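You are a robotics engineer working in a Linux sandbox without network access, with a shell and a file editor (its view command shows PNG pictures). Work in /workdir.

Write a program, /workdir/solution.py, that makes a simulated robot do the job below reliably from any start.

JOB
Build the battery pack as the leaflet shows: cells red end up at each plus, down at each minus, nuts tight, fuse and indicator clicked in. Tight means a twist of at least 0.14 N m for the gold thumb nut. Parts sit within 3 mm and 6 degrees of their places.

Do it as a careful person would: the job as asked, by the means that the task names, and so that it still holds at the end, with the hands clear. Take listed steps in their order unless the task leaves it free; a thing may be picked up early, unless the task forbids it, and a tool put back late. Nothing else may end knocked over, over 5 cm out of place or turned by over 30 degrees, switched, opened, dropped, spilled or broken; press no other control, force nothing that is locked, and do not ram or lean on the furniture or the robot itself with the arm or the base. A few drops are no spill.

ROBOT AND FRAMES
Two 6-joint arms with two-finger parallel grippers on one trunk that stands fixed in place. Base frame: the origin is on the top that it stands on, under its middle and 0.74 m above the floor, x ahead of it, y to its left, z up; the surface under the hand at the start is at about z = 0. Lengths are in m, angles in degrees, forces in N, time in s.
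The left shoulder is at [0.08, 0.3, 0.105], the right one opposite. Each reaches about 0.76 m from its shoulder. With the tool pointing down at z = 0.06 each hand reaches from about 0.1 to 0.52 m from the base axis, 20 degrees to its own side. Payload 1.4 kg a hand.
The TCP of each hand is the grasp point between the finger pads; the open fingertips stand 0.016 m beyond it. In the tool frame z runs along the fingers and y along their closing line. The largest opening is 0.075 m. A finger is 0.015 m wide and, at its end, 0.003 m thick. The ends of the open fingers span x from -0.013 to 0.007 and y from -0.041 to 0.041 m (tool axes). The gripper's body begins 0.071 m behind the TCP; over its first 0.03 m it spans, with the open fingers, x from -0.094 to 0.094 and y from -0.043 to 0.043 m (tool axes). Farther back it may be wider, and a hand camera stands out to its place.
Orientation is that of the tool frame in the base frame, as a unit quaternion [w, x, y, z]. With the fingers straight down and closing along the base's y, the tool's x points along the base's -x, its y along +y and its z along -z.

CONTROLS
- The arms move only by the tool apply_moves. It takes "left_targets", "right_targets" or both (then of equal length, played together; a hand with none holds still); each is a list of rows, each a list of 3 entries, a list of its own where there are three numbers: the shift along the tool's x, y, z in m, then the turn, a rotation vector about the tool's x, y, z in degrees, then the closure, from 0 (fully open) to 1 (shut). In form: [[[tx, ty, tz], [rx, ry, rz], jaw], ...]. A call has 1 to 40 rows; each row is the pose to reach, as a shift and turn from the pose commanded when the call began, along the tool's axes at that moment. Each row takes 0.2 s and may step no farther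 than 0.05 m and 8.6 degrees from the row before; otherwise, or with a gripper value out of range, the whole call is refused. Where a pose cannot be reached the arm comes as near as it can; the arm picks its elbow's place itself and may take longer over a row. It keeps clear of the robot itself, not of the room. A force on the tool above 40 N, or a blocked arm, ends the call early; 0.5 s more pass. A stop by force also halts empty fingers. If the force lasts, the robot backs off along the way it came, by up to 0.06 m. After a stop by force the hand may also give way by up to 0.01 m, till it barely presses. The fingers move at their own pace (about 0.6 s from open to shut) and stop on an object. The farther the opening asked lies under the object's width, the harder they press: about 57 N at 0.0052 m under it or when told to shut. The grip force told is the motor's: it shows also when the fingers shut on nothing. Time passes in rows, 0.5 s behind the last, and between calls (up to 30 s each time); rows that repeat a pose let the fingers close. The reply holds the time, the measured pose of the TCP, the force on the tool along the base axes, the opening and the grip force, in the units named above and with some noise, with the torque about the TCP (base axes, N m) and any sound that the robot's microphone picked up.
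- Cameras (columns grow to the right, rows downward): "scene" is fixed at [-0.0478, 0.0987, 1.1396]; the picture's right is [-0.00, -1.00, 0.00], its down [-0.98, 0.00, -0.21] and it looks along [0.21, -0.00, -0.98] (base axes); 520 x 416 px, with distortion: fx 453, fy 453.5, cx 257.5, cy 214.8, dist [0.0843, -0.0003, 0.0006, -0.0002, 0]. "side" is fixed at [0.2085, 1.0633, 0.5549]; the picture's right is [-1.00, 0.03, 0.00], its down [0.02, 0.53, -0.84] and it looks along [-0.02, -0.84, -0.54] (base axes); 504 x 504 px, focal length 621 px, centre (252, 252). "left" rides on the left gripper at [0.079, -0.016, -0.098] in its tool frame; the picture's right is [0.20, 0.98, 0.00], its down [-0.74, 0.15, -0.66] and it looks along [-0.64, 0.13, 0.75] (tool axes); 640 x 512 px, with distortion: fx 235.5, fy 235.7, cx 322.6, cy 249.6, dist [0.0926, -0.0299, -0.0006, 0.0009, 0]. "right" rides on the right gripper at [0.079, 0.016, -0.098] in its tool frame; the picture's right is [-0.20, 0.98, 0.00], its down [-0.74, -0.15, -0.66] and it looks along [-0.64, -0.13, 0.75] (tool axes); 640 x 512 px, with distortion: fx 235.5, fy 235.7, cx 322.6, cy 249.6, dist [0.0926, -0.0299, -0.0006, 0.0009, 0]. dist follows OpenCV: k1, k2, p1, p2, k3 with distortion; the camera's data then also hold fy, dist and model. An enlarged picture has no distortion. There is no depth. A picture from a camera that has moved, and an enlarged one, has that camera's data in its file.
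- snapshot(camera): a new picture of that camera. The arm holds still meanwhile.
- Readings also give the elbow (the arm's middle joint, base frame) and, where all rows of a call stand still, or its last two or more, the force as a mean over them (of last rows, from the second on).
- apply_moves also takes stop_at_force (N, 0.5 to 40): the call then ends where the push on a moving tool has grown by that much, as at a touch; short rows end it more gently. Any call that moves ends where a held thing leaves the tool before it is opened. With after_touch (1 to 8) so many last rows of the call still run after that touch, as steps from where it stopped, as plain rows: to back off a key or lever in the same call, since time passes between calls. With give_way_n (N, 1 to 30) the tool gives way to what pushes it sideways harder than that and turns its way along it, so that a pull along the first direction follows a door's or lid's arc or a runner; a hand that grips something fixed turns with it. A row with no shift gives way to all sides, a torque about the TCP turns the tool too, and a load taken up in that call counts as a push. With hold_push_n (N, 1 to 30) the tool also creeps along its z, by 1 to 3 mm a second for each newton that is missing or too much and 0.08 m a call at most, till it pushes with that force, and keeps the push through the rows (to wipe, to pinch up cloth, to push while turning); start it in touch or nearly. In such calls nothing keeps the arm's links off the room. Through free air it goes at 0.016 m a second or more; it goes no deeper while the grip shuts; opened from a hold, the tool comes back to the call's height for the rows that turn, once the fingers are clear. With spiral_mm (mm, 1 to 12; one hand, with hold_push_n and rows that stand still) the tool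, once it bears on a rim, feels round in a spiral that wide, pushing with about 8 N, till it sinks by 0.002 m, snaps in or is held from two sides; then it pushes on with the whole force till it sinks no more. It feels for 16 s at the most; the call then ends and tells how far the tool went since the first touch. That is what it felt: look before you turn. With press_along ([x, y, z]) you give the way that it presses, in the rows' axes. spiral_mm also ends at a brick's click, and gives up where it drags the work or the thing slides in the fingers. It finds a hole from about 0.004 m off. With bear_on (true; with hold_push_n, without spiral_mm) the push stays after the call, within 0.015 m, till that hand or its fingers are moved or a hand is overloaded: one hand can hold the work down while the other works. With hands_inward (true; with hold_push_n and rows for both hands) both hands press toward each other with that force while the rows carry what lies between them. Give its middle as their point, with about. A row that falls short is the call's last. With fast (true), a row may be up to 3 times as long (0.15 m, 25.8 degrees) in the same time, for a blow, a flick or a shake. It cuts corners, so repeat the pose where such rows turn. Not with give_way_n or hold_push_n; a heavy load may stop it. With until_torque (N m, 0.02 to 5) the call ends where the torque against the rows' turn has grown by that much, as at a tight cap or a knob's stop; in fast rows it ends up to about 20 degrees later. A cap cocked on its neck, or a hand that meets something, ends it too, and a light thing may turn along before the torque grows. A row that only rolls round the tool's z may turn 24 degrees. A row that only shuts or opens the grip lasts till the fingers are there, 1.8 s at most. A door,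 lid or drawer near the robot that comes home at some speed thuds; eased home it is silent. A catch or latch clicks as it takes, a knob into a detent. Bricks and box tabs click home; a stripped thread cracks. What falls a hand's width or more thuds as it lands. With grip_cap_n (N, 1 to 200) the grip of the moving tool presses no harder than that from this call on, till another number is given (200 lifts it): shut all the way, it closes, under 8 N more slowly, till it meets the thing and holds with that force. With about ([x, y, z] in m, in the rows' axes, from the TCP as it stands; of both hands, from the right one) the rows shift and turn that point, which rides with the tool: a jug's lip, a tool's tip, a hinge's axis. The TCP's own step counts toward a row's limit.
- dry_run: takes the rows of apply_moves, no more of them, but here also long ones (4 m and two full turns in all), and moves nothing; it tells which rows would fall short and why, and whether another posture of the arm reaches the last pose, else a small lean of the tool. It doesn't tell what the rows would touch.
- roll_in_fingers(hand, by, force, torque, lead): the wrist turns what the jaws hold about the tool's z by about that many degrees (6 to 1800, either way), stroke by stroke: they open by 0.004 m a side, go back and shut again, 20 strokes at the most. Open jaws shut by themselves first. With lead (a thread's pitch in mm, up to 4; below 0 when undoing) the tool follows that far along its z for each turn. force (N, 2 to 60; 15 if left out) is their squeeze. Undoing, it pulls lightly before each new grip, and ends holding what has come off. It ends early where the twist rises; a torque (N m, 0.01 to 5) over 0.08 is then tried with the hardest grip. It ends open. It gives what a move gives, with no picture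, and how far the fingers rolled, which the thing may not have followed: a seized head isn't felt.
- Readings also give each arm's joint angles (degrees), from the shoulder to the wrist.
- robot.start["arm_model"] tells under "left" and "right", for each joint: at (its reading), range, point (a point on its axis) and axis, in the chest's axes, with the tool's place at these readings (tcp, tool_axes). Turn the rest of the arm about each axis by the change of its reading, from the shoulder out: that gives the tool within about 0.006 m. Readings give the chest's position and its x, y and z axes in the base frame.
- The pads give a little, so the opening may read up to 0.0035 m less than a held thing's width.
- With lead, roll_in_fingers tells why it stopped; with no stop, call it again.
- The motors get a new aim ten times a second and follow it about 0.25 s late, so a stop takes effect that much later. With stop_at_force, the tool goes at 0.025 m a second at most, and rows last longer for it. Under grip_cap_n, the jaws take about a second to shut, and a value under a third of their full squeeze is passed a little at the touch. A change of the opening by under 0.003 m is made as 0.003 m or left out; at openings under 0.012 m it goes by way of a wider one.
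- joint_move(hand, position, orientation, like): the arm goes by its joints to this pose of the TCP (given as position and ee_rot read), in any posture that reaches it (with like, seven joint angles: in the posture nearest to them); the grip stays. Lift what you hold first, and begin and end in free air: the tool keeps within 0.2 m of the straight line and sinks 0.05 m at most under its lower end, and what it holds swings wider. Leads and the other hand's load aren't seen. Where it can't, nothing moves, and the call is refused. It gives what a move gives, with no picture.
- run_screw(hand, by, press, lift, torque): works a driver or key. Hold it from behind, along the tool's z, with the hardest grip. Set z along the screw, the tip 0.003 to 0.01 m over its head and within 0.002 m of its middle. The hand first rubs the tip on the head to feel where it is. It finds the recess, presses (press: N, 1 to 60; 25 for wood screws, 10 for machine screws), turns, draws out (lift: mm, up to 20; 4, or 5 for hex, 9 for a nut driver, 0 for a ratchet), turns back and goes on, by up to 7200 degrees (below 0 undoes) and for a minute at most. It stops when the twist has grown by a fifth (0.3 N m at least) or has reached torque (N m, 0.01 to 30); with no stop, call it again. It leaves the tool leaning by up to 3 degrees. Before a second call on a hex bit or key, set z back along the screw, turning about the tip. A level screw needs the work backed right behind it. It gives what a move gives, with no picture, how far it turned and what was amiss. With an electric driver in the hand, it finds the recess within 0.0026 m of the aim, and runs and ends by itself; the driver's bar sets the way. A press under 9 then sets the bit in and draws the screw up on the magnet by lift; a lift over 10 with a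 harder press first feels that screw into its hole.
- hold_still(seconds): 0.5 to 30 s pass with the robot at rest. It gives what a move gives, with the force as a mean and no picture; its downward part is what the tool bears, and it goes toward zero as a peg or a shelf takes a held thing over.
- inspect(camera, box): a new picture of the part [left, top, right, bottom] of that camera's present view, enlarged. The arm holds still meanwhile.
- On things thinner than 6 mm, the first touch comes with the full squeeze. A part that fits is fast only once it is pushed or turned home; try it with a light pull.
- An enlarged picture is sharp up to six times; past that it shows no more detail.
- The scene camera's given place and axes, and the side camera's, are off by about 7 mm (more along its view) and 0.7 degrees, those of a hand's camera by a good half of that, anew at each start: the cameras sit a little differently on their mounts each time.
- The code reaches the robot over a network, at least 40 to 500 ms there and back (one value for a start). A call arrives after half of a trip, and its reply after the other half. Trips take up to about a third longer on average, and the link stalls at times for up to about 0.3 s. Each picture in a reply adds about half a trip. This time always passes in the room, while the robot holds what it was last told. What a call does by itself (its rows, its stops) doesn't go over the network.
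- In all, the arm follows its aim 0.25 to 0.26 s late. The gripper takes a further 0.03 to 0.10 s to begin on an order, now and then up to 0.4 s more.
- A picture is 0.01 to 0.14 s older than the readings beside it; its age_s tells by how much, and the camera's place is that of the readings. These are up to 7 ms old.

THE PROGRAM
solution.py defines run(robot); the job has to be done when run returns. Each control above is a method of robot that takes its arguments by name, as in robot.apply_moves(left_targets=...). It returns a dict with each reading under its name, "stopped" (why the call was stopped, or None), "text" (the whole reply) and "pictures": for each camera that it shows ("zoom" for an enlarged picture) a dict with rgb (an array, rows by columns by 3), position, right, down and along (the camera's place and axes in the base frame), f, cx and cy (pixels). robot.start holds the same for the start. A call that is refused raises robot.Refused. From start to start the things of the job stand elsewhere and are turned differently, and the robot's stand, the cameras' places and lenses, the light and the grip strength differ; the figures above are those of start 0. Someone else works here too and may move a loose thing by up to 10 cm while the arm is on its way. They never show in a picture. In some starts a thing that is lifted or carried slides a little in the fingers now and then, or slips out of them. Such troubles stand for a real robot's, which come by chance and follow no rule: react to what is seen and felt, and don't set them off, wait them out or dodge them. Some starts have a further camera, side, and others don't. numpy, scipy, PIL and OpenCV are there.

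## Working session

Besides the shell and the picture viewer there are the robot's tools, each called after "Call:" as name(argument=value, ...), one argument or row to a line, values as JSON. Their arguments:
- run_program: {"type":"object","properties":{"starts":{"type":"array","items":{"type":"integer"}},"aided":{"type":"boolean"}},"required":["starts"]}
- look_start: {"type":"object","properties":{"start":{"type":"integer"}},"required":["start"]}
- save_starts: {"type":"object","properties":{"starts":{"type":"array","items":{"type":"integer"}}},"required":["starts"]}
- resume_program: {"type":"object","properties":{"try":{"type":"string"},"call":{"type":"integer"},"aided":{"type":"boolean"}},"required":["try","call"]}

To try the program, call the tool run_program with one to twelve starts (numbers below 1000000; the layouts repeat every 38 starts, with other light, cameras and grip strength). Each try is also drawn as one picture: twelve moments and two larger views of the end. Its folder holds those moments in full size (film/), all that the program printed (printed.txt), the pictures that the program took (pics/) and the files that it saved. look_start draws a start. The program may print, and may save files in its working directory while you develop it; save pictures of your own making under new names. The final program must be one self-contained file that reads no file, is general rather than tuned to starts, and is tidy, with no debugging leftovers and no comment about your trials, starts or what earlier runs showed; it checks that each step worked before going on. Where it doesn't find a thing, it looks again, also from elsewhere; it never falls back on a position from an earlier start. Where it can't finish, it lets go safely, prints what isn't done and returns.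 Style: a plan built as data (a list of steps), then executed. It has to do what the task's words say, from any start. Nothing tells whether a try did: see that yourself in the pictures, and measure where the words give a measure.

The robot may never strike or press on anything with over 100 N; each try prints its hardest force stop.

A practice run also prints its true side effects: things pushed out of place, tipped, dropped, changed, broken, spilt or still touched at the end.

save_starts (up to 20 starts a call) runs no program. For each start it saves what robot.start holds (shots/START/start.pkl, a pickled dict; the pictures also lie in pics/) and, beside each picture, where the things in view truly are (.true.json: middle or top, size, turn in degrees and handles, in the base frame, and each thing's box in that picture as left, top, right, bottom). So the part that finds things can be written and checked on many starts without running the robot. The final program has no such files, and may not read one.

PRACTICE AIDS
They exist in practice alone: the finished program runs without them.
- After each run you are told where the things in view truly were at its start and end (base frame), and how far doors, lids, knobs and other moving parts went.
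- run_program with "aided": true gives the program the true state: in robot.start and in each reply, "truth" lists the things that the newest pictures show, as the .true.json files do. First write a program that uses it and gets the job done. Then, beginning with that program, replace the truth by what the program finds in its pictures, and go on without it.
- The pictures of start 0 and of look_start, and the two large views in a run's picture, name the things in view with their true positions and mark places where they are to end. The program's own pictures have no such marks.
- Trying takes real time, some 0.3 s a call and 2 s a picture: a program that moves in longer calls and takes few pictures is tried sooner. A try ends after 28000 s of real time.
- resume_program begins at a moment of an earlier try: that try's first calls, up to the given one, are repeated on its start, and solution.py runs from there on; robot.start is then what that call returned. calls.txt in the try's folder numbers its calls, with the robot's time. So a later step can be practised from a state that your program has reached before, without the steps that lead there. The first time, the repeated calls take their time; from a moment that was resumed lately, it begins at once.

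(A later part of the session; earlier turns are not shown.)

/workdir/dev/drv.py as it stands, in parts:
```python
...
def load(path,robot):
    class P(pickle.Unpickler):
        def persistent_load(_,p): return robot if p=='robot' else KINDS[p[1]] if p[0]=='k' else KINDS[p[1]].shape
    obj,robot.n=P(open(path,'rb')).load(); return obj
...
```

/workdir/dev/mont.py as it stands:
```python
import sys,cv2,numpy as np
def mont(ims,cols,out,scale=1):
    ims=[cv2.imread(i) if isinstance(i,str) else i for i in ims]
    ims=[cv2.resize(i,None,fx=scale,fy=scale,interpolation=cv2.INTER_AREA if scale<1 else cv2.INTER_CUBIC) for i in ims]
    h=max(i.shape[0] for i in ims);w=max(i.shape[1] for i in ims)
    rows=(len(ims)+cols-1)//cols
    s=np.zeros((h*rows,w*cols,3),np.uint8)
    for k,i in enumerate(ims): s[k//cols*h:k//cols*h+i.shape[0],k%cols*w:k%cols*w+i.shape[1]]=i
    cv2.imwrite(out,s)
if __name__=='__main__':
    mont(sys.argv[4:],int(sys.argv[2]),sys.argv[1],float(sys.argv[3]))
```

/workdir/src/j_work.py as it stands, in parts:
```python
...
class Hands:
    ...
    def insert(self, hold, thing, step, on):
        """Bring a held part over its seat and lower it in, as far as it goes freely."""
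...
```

Call:
run_program(
  starts=[1,3,8,10,19,24,30,31,33,35],
  aided=true,
)

```text
start 1: the program ran to its end; ended at 15 s after 25 calls; force stops 0; side effects: none; picture: runs/031_start1/film.png
truly, at the start (base frame, m): pack base middle [0.248, 0.064, 0.046], turned 57.0 degrees; lithium cell middle [0.314, -0.148, 0.033], turned -176.0 degrees; lithium cell middle [0.381, -0.167, 0.037], turned -111.0 degrees; lithium cell middle [0.363, -0.216, 0.037], turned -111.0 degrees; lithium cell middle [0.45, -0.138, 0.037], turned -111.0 degrees; lithium cell middle [0.432, -0.186, 0.037], turned -111.0 degrees; lithium cell middle [0.285, -0.35, 0.033], turned 144.0 degrees; spacer frame middle [0.338, 0.285, 0.02], turned -89.0 degrees; contact bridge middle [0.408, 0.287, 0.021], turned -89.0 degrees; gold thumb nut middle [0.153, -0.095, 0.007], turned -1.0 degrees; gold thumb nut middle [0.28, -0.238, 0.007], turned -159.0 degrees; plug-in fuse middle [0.259, 0.351, 0.015], turned -68.0 degrees; charge indicator middle [0.237, 0.219, 0.008], turned -108.0 degrees; frame rest middle [0.373, 0.286, 0.008], turned -89.0 degrees; cell block middle [0.406, -0.177, 0.008], turned -111.0 degrees; fuse holder middle [0.269, 0.327, 0.005], turned -68.0 degrees
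truly, at the end (base frame, m): pack base middle [0.248, 0.064, 0.046], turned 57.0 degrees; lithium cell middle [0.314, -0.148, 0.033], turned -176.0 degrees; lithium cell middle [0.381, -0.167, 0.037], turned -111.0 degrees; lithium cell middle [0.363, -0.216, 0.037], turned -111.0 degrees; lithium cell middle [0.45, -0.138, 0.037], turned -111.0 degrees; lithium cell middle [0.432, -0.186, 0.037], turned -111.0 degrees; lithium cell middle [0.285, -0.35, 0.033], turned 144.0 degrees; spacer frame middle [0.338, 0.285, 0.02], turned -89.0 degrees; contact bridge middle [0.408, 0.287, 0.021], turned -89.0 degrees; gold thumb nut middle [0.153, -0.095, 0.007], turned -1.0 degrees; gold thumb nut middle [0.28, -0.238, 0.007], turned -159.0 degrees; plug-in fuse middle [0.259, 0.351, 0.015], turned -68.0 degrees; charge indicator middle [0.237, 0.219, 0.008], turned -108.0 degrees; fuse holder middle [0.269, 0.327, 0.005], turned -68.0 degrees; keypad board middle [0.29, -0.585, 0.027], turned -90.0 degrees; plate rest middle [0.33, -0.585, 0.009], turned -90.0 degrees

start 3: the program ran to its end; ended at 19 s after 25 calls; force stops 0; side effects: none; picture: runs/031_start3/film.png
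truly, at the start (base frame, m): pack base middle [0.301, 0.452, 0.046], turned -28.0 degrees; lithium cell middle [0.316, 0.317, 0.037], turned -79.0 degrees; lithium cell middle [0.327, 0.266, 0.037], turned -79.0 degrees; lithium cell middle [0.337, 0.215, 0.037], turned -79.0 degrees; lithium cell middle [0.369, 0.327, 0.037], turned -79.0 degrees; lithium cell middle [0.379, 0.276, 0.037], turned -79.0 degrees; lithium cell middle [0.39, 0.225, 0.037], turned -79.0 degrees; spacer frame middle [0.316, 0.742, 0.02], turned -84.0 degrees; contact bridge middle [0.386, 0.75, 0.021], turned -84.0 degrees; gold thumb nut middle [0.224, 0.33, 0.007], turned -104.0 degrees; gold thumb nut middle [0.226, 0.126, 0.007], turned 67.0 degrees; plug-in fuse middle [0.138, 0.683, 0.005], turned 108.0 degrees; charge indicator middle [0.1, 0.603, 0.008], turned -108.0 degrees; cell block middle [0.353, 0.271, 0.008], turned -79.0 degrees; switch plate middle [0.37, -0.185, 0.021], turned -90.0 degrees; plate rest middle [0.33, -0.185, 0.009], turned -90.0 degrees
truly, at the end (base frame, m): pack base middle [0.301, 0.452, 0.046], turned -28.0 degrees; lithium cell middle [0.316, 0.317, 0.037], turned -79.0 degrees; lithium cell middle [0.327, 0.266, 0.037], turned -79.0 degrees; lithium cell middle [0.337, 0.215, 0.037], turned -79.0 degrees; lithium cell middle [0.369, 0.327, 0.037], turned -79.0 degrees; lithium cell middle [0.379, 0.276, 0.037], turned -79.0 degrees; lithium cell middle [0.39, 0.225, 0.037], turned -79.0 degrees; spacer frame middle [0.316, 0.742, 0.02], turned -84.0 degrees; contact bridge middle [0.386, 0.75, 0.021], turned -84.0 degrees; gold thumb nut middle [0.224, 0.33, 0.007], turned -104.0 degrees; gold thumb nut middle [0.226, 0.126, 0.007],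 turned 67.0 degrees; plug-in fuse middle [0.138, 0.683, 0.005], turned 108.0 degrees; charge indicator middle [0.1, 0.603, 0.008], turned -108.0 degrees; keypad case middle [0.33, -0.43, 0.011], turned -90.0 degrees; fuse holder middle [0.255, 0.675, 0.005], turned -90.0 degrees; cell block middle [0.353, 0.271, 0.008], turned -79.0 degrees

start 8: the program ran to its end; ended at 17 s after 25 calls; force stops 0; side effects: none; picture: runs/031_start8/film.png
truly, at the start (base frame, m): pack base middle [0.355, -0.228, 0.046], turned -130.0 degrees; lithium cell middle [0.201, -0.367, 0.033], turned 69.0 degrees; lithium cell middle [0.338, -0.475, 0.037], turned -90.0 degrees; lithium cell middle [0.308, -0.592, 0.033], turned 93.0 degrees; lithium cell middle [0.297, -0.394, 0.033], turned 126.0 degrees; lithium cell middle [0.392, -0.475, 0.037], turned -90.0 degrees; lithium cell middle [0.491, -0.551, 0.033], turned -34.0 degrees; spacer frame middle [0.332, 0.026, 0.02], turned -88.0 degrees; contact bridge middle [0.402, 0.028, 0.021], turned -88.0 degrees; gold thumb nut middle [0.176, -0.44, 0.007], turned 128.0 degrees; gold thumb nut middle [0.123, -0.5, 0.007], turned -122.0 degrees; plug-in fuse middle [0.203, -0.075, 0.005], turned -23.0 degrees; charge indicator middle [0.122, -0.042, 0.008], turned 169.0 degrees; signal generator middle [0.325, 0.475, 0.048], turned -90.0 degrees; cell block middle [0.365, -0.475, 0.008], turned -90.0 degrees; blue plug middle [0.201, 0.429, 0.007], turned -90.0 degrees
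truly, at the end (base frame, m): pack base middle [0.355, -0.228, 0.046], turned -130.0 degrees; lithium cell middle [0.201, -0.367, 0.033], turned 69.0 degrees; lithium cell middle [0.338, -0.475, 0.037], turned -90.0 degrees; lithium cell middle [0.308, -0.592, 0.033], turned 93.0 degrees; lithium cell middle [0.297, -0.394, 0.033], turned 126.0 degrees; lithium cell middle [0.392, -0.475, 0.037], turned -90.0 degrees; lithium cell middle [0.491, -0.551, 0.033], turned -34.0 degrees; spacer frame middle [0.332, 0.026, 0.02], turned -88.0 degrees; contact bridge middle [0.402, 0.028, 0.021], turned -88.0 degrees; gold thumb nut middle [0.176, -0.44, 0.007], turned 128.0 degrees; gold thumb nut middle [0.123, -0.5, 0.007], turned -122.0 degrees; plug-in fuse middle [0.203, -0.075, 0.005], turned -23.0 degrees; charge indicator middle [0.122, -0.042, 0.008], turned 169.0 degrees; blue plug middle [0.201, 0.429, 0.007], turned -90.0 degrees; signal generator middle [0.325, 0.475, 0.048], turned -90.0 degrees; cell block middle [0.365, -0.475, 0.008], turned -90.0 degrees

start 10: the program ran to its end; ended at 22 s after 25 calls; force stops 0; side effects: none; picture: runs/031_start10/film.png
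truly, at the start (base frame, m): pack base middle [0.272, 0.079, 0.046], turned -44.0 degrees; lithium cell middle [0.306, -0.103, 0.037], turned -84.0 degrees; lithium cell middle [0.312, -0.155, 0.037], turned -84.0 degrees; lithium cell middle [0.317, -0.206, 0.037], turned -84.0 degrees; lithium cell middle [0.36, -0.097, 0.037], turned -84.0 degrees; lithium cell middle [0.365, -0.149, 0.037], turned -84.0 degrees; lithium cell middle [0.26, -0.335, 0.033], turned 126.0 degrees; spacer frame middle [0.38, 0.282, 0.02], turned -85.0 degrees; contact bridge middle [0.45, 0.289, 0.021], turned -85.0 degrees; gold thumb nut middle [0.228, -0.103, 0.007], turned -95.0 degrees; gold thumb nut middle [0.104, -0.166, 0.007], turned 131.0 degrees; plug-in fuse middle [0.239, 0.391, 0.005], turned -35.0 degrees; charge indicator middle [0.248, 0.24, 0.011], turned 15.0 degrees; frame rest middle [0.415, 0.286, 0.008], turned -85.0 degrees; fuse holder middle [0.275, 0.24, 0.005], turned -95.0 degrees; cell block middle [0.338, -0.152, 0.008], turned -84.0 degrees
truly, at the end (base frame, m): pack base middle [0.272, 0.079, 0.046], turned -44.0 degrees; lithium cell middle [0.306, -0.103, 0.037], turned -84.0 degrees; lithium cell middle [0.312, -0.155, 0.037], turned -84.0 degrees; lithium cell middle [0.317, -0.206, 0.037], turned -84.0 degrees; lithium cell middle [0.36, -0.097, 0.037], turned -84.0 degrees; lithium cell middle [0.365, -0.149, 0.037], turned -84.0 degrees; lithium cell middle [0.26, -0.335, 0.033], turned 126.0 degrees; spacer frame middle [0.38, 0.282, 0.02], turned -85.0 degrees; contact bridge middle [0.45, 0.289, 0.021], turned -85.0 degrees; gold thumb nut middle [0.228, -0.103, 0.007], turned -95.0 degrees; gold thumb nut middle [0.104, -0.166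, 0.007], turned 131.0 degrees; plug-in fuse middle [0.239, 0.391, 0.005], turned -35.0 degrees; charge indicator middle [0.248, 0.24, 0.011], turned 15.0 degrees; keypad board middle [0.29, -0.585, 0.027], turned -90.0 degrees; fuse holder middle [0.275, 0.24, 0.005], turned -95.0 degrees; plate rest middle [0.33, -0.585, 0.009], turned -90.0 degrees

start 19: the program ran to its end; ended at 26 s after 25 calls; force stops 0; side effects: none; picture: runs/031_start19/film.png
truly, at the start (base frame, m): pack base middle [0.215, -0.005, 0.046], turned -87.0 degrees; lithium cell middle [0.231, -0.208, 0.037], turned -78.0 degrees; lithium cell middle [0.242, -0.259, 0.037], turned -78.0 degrees; lithium cell middle [0.253, -0.31, 0.037], turned -78.0 degrees; lithium cell middle [0.284, -0.197, 0.037], turned -78.0 degrees; lithium cell middle [0.295, -0.248, 0.037], turned -78.0 degrees; lithium cell middle [0.306, -0.299, 0.037], turned -78.0 degrees; spacer frame middle [0.263, 0.263, 0.02], turned -92.0 degrees; contact bridge middle [0.333, 0.261, 0.021], turned -92.0 degrees; gold thumb nut middle [0.078, -0.05, 0.007], turned -93.0 degrees; gold thumb nut middle [0.064, -0.175, 0.007], turned 36.0 degrees; plug-in fuse middle [0.074, 0.142, 0.015], turned -55.0 degrees; charge indicator middle [0.145, 0.217, 0.008], turned -99.0 degrees; frame rest middle [0.298, 0.262, 0.008], turned -92.0 degrees; cell block middle [0.268, -0.253, 0.008], turned -78.0 degrees; leaflet middle [0.562, -0.047, 0.133], turned -84.0 degrees
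truly, at the end (base frame, m): pack base middle [0.215, -0.005, 0.046], turned -87.0 degrees; lithium cell middle [0.231, -0.208, 0.037], turned -78.0 degrees; lithium cell middle [0.242, -0.259, 0.037], turned -78.0 degrees; lithium cell middle [0.253, -0.31, 0.037], turned -78.0 degrees; lithium cell middle [0.284, -0.197, 0.037], turned -78.0 degrees; lithium cell middle [0.295, -0.248, 0.037], turned -78.0 degrees; lithium cell middle [0.306, -0.299, 0.037], turned -78.0 degrees; spacer frame middle [0.263, 0.263, 0.02], turned -92.0 degrees; contact bridge middle [0.333, 0.261, 0.021], turned -92.0 degrees; gold thumb nut middle [0.078, -0.05, 0.007], turned -93.0 degrees; gold thumb nut middle [0.064, -0.175, 0.007], turned 36.0 degrees; plug-in fuse middle [0.074, 0.142, 0.015], turned -55.0 degrees; charge indicator middle [0.145, 0.217, 0.008], turned -99.0 degrees; cell block middle [0.268, -0.253, 0.008], turned -78.0 degrees; keypad board middle [0.24, -0.635, 0.027], turned -90.0 degrees; frame rest middle [0.298, 0.262, 0.008], turned -92.0 degrees

start 24: the program ran to its end; ended at 15 s after 25 calls; force stops 0; side effects: none; picture: runs/031_start24/film.png
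truly, at the start (base frame, m): pack base middle [0.296, 0.081, 0.046], turned -35.0 degrees; lithium cell middle [0.162, 0.019, 0.033], turned 161.0 degrees; lithium cell middle [0.308, -0.066, 0.033], turned -37.0 degrees; lithium cell middle [0.338, -0.227, 0.037], turned -90.0 degrees; lithium cell middle [0.474, -0.085, 0.033], turned 151.0 degrees; lithium cell middle [0.392, -0.175, 0.037], turned -90.0 degrees; lithium cell middle [0.507, -0.164, 0.033], turned 59.0 degrees; spacer frame middle [0.346, 0.328, 0.02], turned -78.0 degrees; contact bridge middle [0.414, 0.342, 0.021], turned -78.0 degrees; gold thumb nut middle [0.197, -0.098, 0.007], turned -114.0 degrees; gold thumb nut middle [0.132, -0.138, 0.007], turned -98.0 degrees; plug-in fuse middle [0.238, 0.277, 0.015], turned -99.0 degrees; charge indicator middle [0.2, 0.231, 0.011], turned -9.0 degrees; frame rest middle [0.38, 0.335, 0.008], turned -78.0 degrees; cell block middle [0.365, -0.175, 0.008], turned -90.0 degrees; fuse holder middle [0.234, 0.251, 0.005], turned -99.0 degrees
truly, at the end (base frame, m): pack base middle [0.296, 0.081, 0.046], turned -35.0 degrees; lithium cell middle [0.162, 0.019, 0.033], turned 161.0 degrees; lithium cell middle [0.308, -0.066, 0.033], turned -37.0 degrees; lithium cell middle [0.338, -0.227, 0.037], turned -90.0 degrees; lithium cell middle [0.474, -0.085, 0.033], turned 151.0 degrees; lithium cell middle [0.392, -0.175, 0.037], turned -90.0 degrees; lithium cell middle [0.507, -0.164, 0.033], turned 59.0 degrees; spacer frame middle [0.346, 0.328, 0.02], turned -78.0 degrees; contact bridge middle [0.414, 0.342, 0.021], turned -78.0 degrees; gold thumb nut middle [0.197, -0.098, 0.007], turned -114.0 degrees; gold thumb nut middle [0.132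, -0.138, 0.007], turned -98.0 degrees; plug-in fuse middle [0.238, 0.277, 0.015], turned -99.0 degrees; charge indicator middle [0.2, 0.231, 0.011], turned -9.0 degrees; keypad board middle [0.29, -0.585, 0.027], turned -90.0 degrees; fuse holder middle [0.234, 0.251, 0.005], turned -99.0 degrees; plate rest middle [0.33, -0.585, 0.009], turned -90.0 degrees

start 30: the program ran to its end; ended at 24 s after 25 calls; force stops 0; side effects: none; picture: runs/031_start30/film.png
truly, at the start (base frame, m): pack base middle [0.33, 0.632, 0.046], turned 3.0 degrees; lithium cell middle [0.419, 0.388, 0.033], turned -126.0 degrees; lithium cell middle [0.374, 0.281, 0.037], turned -86.0 degrees; lithium cell middle [0.378, 0.229, 0.037], turned -86.0 degrees; lithium cell middle [0.425, 0.337, 0.037], turned -86.0 degrees; lithium cell middle [0.428, 0.285, 0.037], turned -86.0 degrees; lithium cell middle [0.432, 0.233, 0.037], turned -86.0 degrees; spacer frame middle [0.341, 0.84, 0.02], turned -84.0 degrees; contact bridge middle [0.411, 0.848, 0.021], turned -84.0 degrees; gold thumb nut middle [0.19, 0.394, 0.007], turned -175.0 degrees; gold thumb nut middle [0.364, 0.399, 0.007], turned -101.0 degrees; plug-in fuse middle [0.195, 0.811, 0.005], turned -81.0 degrees; charge indicator middle [0.125, 0.622, 0.008], turned 131.0 degrees; cell block middle [0.401, 0.283, 0.008], turned -86.0 degrees; keypad case middle [0.33, -0.33, 0.011], turned -90.0 degrees; leaflet middle [0.594, -0.33, 0.133], turned -90.0 degrees
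truly, at the end (base frame, m): pack base middle [0.33, 0.632, 0.046], turned 3.0 degrees; lithium cell middle [0.419, 0.388, 0.033], turned -126.0 degrees; lithium cell middle [0.374, 0.281, 0.037], turned -86.0 degrees; lithium cell middle [0.378, 0.229, 0.037], turned -86.0 degrees; lithium cell middle [0.425, 0.337, 0.037], turned -86.0 degrees; lithium cell middle [0.428, 0.285, 0.037], turned -86.0 degrees; lithium cell middle [0.432, 0.233, 0.037], turned -86.0 degrees; spacer frame middle [0.341, 0.84, 0.02], turned -84.0 degrees; contact bridge middle [0.411, 0.848, 0.021], turned -84.0 degrees; gold thumb nut middle [0.19, 0.394, 0.007], turned -175.0 degrees; gold thumb nut middle [0.364, 0.399, 0.007], turned -101.0 degrees; plug-in fuse middle [0.195, 0.811, 0.005], turned -81.0 degrees; charge indicator middle [0.125, 0.622, 0.008], turned 131.0 degrees; keypad case middle [0.33, -0.33, 0.011], turned -90.0 degrees; switch holder middle [0.395, -0.565, 0.005], turned -90.0 degrees; cell block middle [0.401, 0.283, 0.008], turned -86.0 degrees

start 31: the program ran to its end; ended at 18 s after 25 calls; force stops 0; side effects: none; picture: runs/031_start31/film.png
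truly, at the start (base frame, m): pack base middle [0.181, 0.008, 0.046], turned -50.0 degrees; lithium cell middle [0.278, -0.162, 0.037], turned -110.0 degrees; lithium cell middle [0.26, -0.211, 0.037], turned -110.0 degrees; lithium cell middle [0.242, -0.26, 0.037], turned -110.0 degrees; lithium cell middle [0.328, -0.181, 0.037], turned -110.0 degrees; lithium cell middle [0.31, -0.23, 0.037], turned -110.0 degrees; lithium cell middle [0.299, -0.353, 0.033], turned -72.0 degrees; spacer frame middle [0.226, 0.261, 0.02], turned -89.0 degrees; contact bridge middle [0.296, 0.262, 0.021], turned -89.0 degrees; gold thumb nut middle [0.171, -0.154, 0.007], turned -72.0 degrees; gold thumb nut middle [0.094, -0.175, 0.007], turned -120.0 degrees; plug-in fuse middle [0.14, 0.357, 0.005], turned -51.0 degrees; charge indicator middle [0.114, 0.157, 0.008], turned -173.0 degrees; cell block middle [0.285, -0.221, 0.008], turned -110.0 degrees; frame rest middle [0.261, 0.261, 0.008], turned -89.0 degrees; leaflet middle [0.5, 0.064, 0.133], turned -90.0 degrees
truly, at the end (base frame, m): pack base middle [0.181, 0.008, 0.046], turned -50.0 degrees; lithium cell middle [0.278, -0.162, 0.037], turned -110.0 degrees; lithium cell middle [0.26, -0.211, 0.037], turned -110.0 degrees; lithium cell middle [0.242, -0.26, 0.037], turned -110.0 degrees; lithium cell middle [0.328, -0.181, 0.037], turned -110.0 degrees; lithium cell middle [0.31, -0.23, 0.037], turned -110.0 degrees; lithium cell middle [0.299, -0.353, 0.033], turned -72.0 degrees; spacer frame middle [0.226, 0.261, 0.02], turned -89.0 degrees; contact bridge middle [0.296, 0.262, 0.021], turned -89.0 degrees; gold thumb nut middle [0.171, -0.154, 0.007], turned -72.0 degrees; gold thumb nut middle [0.094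, -0.175, 0.007], turned -120.0 degrees; plug-in fuse middle [0.14, 0.357, 0.005], turned -51.0 degrees; charge indicator middle [0.114, 0.157, 0.008], turned -173.0 degrees; keypad board middle [0.19, -0.635, 0.027], turned -90.0 degrees; frame rest middle [0.261, 0.261, 0.008], turned -89.0 degrees; fuse holder middle [0.155, 0.225, 0.005], turned -90.0 degrees

start 33: the program ran to its end; ended at 18 s after 25 calls; force stops 0; side effects: none; picture: runs/031_start33/film.png
truly, at the start (base frame, m): pack base middle [0.289, 0.449, 0.046], turned 8.0 degrees; lithium cell middle [0.356, 0.295, 0.037], turned -109.0 degrees; lithium cell middle [0.339, 0.246, 0.037], turned -109.0 degrees; lithium cell middle [0.322, 0.196, 0.037], turned -109.0 degrees; lithium cell middle [0.407, 0.277, 0.037], turned -109.0 degrees; lithium cell middle [0.39, 0.228, 0.037], turned -109.0 degrees; lithium cell middle [0.374, 0.179, 0.037], turned -109.0 degrees; spacer frame middle [0.346, 0.744, 0.02], turned -101.0 degrees; contact bridge middle [0.415, 0.731, 0.021], turned -101.0 degrees; gold thumb nut middle [0.245, 0.329, 0.007], turned -121.0 degrees; gold thumb nut middle [0.248, 0.274, 0.007], turned -150.0 degrees; plug-in fuse middle [0.166, 0.687, 0.005], turned -155.0 degrees; charge indicator middle [0.079, 0.603, 0.008], turned -82.0 degrees; cell block middle [0.365, 0.237, 0.008], turned -109.0 degrees; switch plate middle [0.37, -0.185, 0.021], turned -90.0 degrees; plate rest middle [0.33, -0.185, 0.009], turned -90.0 degrees
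truly, at the end (base frame, m): pack base middle [0.289, 0.449, 0.046], turned 8.0 degrees; lithium cell middle [0.356, 0.295, 0.037], turned -109.0 degrees; lithium cell middle [0.339, 0.246, 0.037], turned -109.0 degrees; lithium cell middle [0.322, 0.196, 0.037], turned -109.0 degrees; lithium cell middle [0.407, 0.277, 0.037], turned -109.0 degrees; lithium cell middle [0.39, 0.228, 0.037], turned -109.0 degrees; lithium cell middle [0.374, 0.179, 0.037], turned -109.0 degrees; spacer frame middle [0.346, 0.744, 0.02], turned -101.0 degrees; contact bridge middle [0.415, 0.731, 0.021], turned -101.0 degrees; gold thumb nut middle [0.245, 0.329, 0.007], turned -121.0 degrees; gold thumb nut middle [0.248, 0.274, 0.007], turned -150.0 degrees; plug-in fuse middle [0.166, 0.687, 0.005], turned -155.0 degrees; charge indicator middle [0.079, 0.603, 0.008], turned -82.0 degrees; keypad case middle [0.33, -0.43, 0.011], turned -90.0 degrees; fuse holder middle [0.255, 0.675, 0.005], turned -90.0 degrees; plate rest middle [0.33, -0.185, 0.009], turned -90.0 degrees

start 35: the program ran to its end; ended at 19 s after 25 calls; force stops 0; side effects: none; picture: runs/031_start35/film.png
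truly, at the start (base frame, m): pack base middle [0.25, 0.053, 0.046], turned -152.0 degrees; lithium cell middle [0.382, -0.01, 0.033], turned -70.0 degrees; lithium cell middle [0.275, -0.214, 0.037], turned -104.0 degrees; lithium cell middle [0.262, -0.264, 0.037], turned -104.0 degrees; lithium cell middle [0.378, -0.055, 0.033], turned -165.0 degrees; lithium cell middle [0.328, -0.227, 0.037], turned -104.0 degrees; lithium cell middle [0.485, -0.091, 0.033], turned 117.0 degrees; spacer frame middle [0.343, 0.316, 0.02], turned -95.0 degrees; contact bridge middle [0.412, 0.31, 0.021], turned -95.0 degrees; gold thumb nut middle [0.225, -0.069, 0.007], turned -150.0 degrees; gold thumb nut middle [0.135, -0.217, 0.007], turned -157.0 degrees; plug-in fuse middle [0.203, 0.201, 0.005], turned 39.0 degrees; charge indicator middle [0.276, 0.171, 0.008], turned -114.0 degrees; frame rest middle [0.378, 0.313, 0.008], turned -95.0 degrees; cell block middle [0.302, -0.22, 0.008], turned -104.0 degrees; fuse holder middle [0.255, 0.275, 0.005], turned -90.0 degrees
truly, at the end (base frame, m): pack base middle [0.25, 0.053, 0.046], turned -152.0 degrees; lithium cell middle [0.382, -0.01, 0.033], turned -70.0 degrees; lithium cell middle [0.275, -0.214, 0.037], turned -104.0 degrees; lithium cell middle [0.262, -0.264, 0.037], turned -104.0 degrees; lithium cell middle [0.378, -0.055, 0.033], turned -165.0 degrees; lithium cell middle [0.328, -0.227, 0.037], turned -104.0 degrees; lithium cell middle [0.485, -0.091, 0.033], turned 117.0 degrees; spacer frame middle [0.343, 0.316, 0.02], turned -95.0 degrees; contact bridge middle [0.412, 0.31, 0.021], turned -95.0 degrees; gold thumb nut middle [0.225, -0.069, 0.007], turned -150.0 degrees; gold thumb nut middle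 [0.135, -0.217, 0.007], turned -157.0 degrees; plug-in fuse middle [0.203, 0.201, 0.005], turned 39.0 degrees; charge indicator middle [0.276, 0.171, 0.008], turned -114.0 degrees; fuse holder middle [0.255, 0.275, 0.005], turned -90.0 degrees; keypad board middle [0.29, -0.585, 0.027], turned -90.0 degrees; plate rest middle [0.33, -0.585, 0.009], turned -90.0 degrees
```

```bash
cd /workdir && python3 - <<'EOF'
import pickle,cv2,sys
sys.path.insert(0,'dev')
from mont import mont
ims=[]
for n,k in ((1,0),(3,0),(8,1),(19,1),(24,0),(33,0)):
    ims.append(pickle.load(open(f'runs/031_start{n}/pan.pkl','rb'))['pans'][k]['rgb'][:1050,:,::-1].copy())
mont(ims,3,'view/a.png',0.42)
EOF
```

```text
(no output)
```

View /workdir/view/a.png

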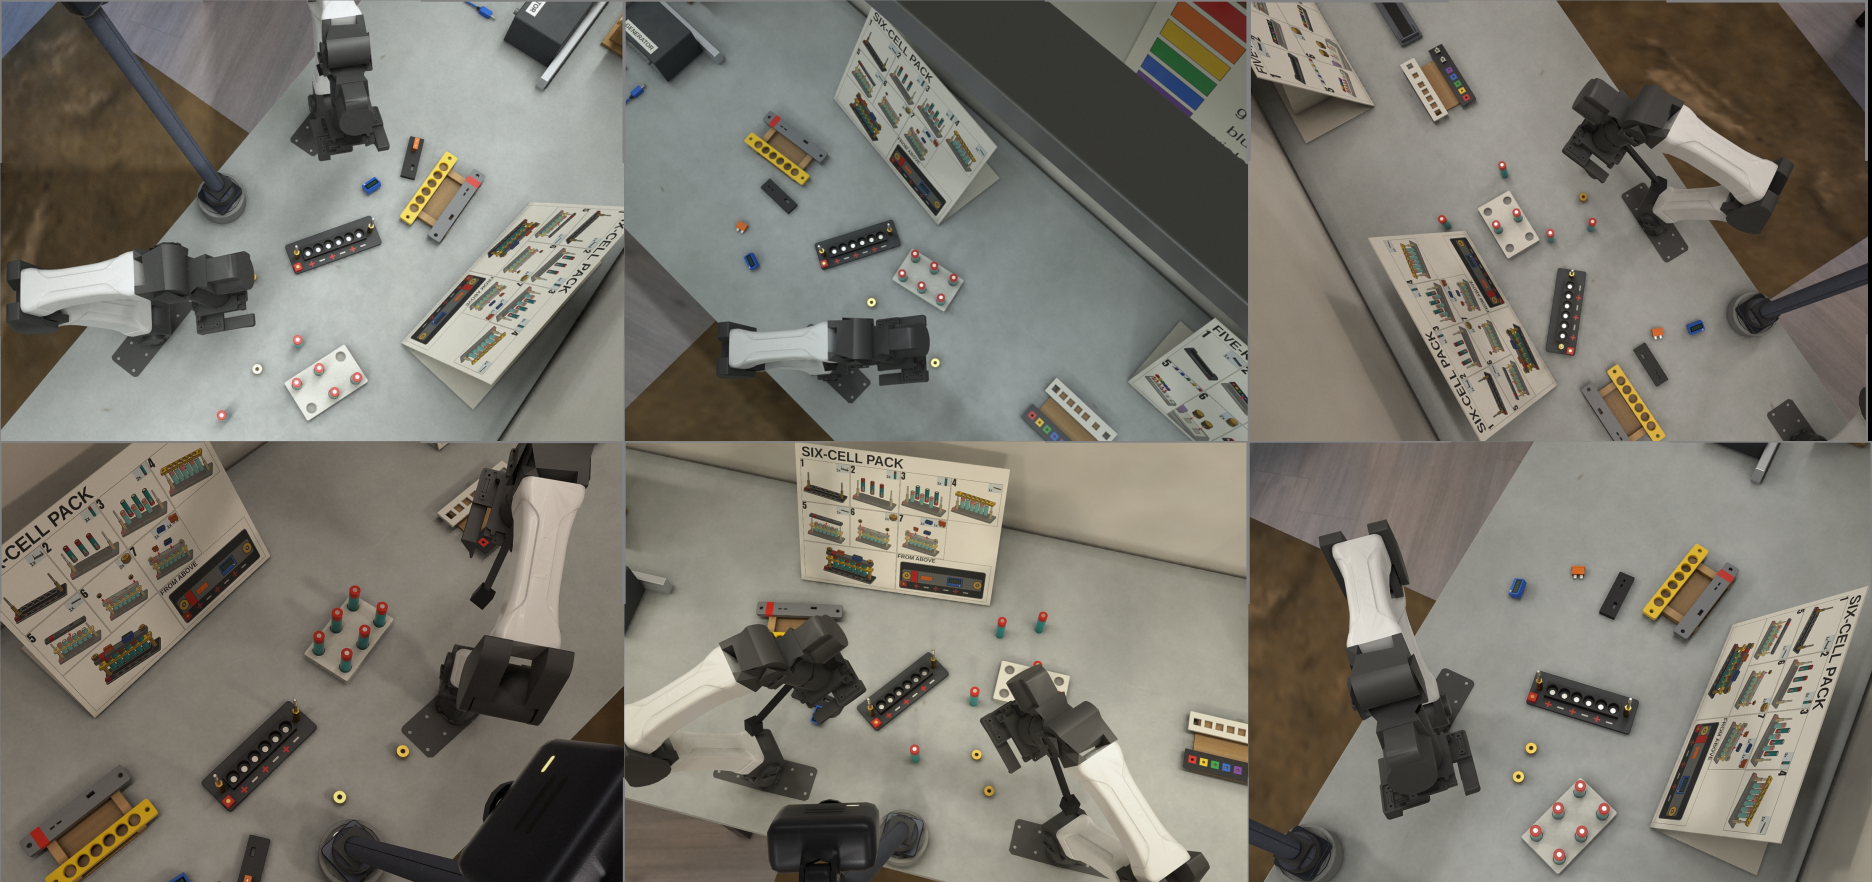

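```bash
cd /workdir && python3 - <<'EOF'
import cv2,numpy as np
H=cv2.getPerspectiveTransform(np.float32([[419,347],[868,346],[902,23],[352,19]]),np.float32([[-210,0],[210,0],[210,328],[-210,328]]))
for n,p in dict(panel=[(651,275),(856,276),(852,335),(652,335)],blue=[(765,296),(803,296),(802,316),(765,316)],orange=[(702,301),(729,311)],stripe=[(680,292),(695,319)],nuts=[(668,305),(837,306)]).items():
    print(n,cv2.perspectiveTransform(np.float32([p]),H)[0].round(1).tolist())
im=cv2.imread('runs/030_start0/pan.jpg')
a=cv2.resize(im[250:370,630:890],None,fx=3,fy=3,interpolation=cv2.INTER_CUBIC)
import pickle
b=pickle.load(open('runs/031_start19/pan.pkl','rb'))['pans'][1]['rgb'][...,::-1]
b=cv2.resize(b[250:470,380:660],None,fx=360/220,fy=360/220,interpolation=cv2.INTER_CUBIC)
cv2.imwrite('view/a.png',np.hstack([a,b]))
EOF
```

```text
panel [[8.5, 84.0999984741211], [192.5, 82.9000015258789], [193.89999389648438, 13.600000381469727], [7.0, 14.100000381469727]]
blue [[111.0999984741211, 60.099998474121094], [145.6999969482422, 60.099998474121094], [145.89999389648438, 36.599998474121094], [111.69999694824219, 36.70000076293945]]
orange [[53.79999923706055, 54.400001525878906], [78.5, 42.599998474121094]]
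stripe [[34.0, 64.80000305175781], [47.20000076293945, 33.20000076293945]]
nuts [[22.799999237060547, 49.70000076293945], [177.60000610351562, 48.400001525878906]]
```

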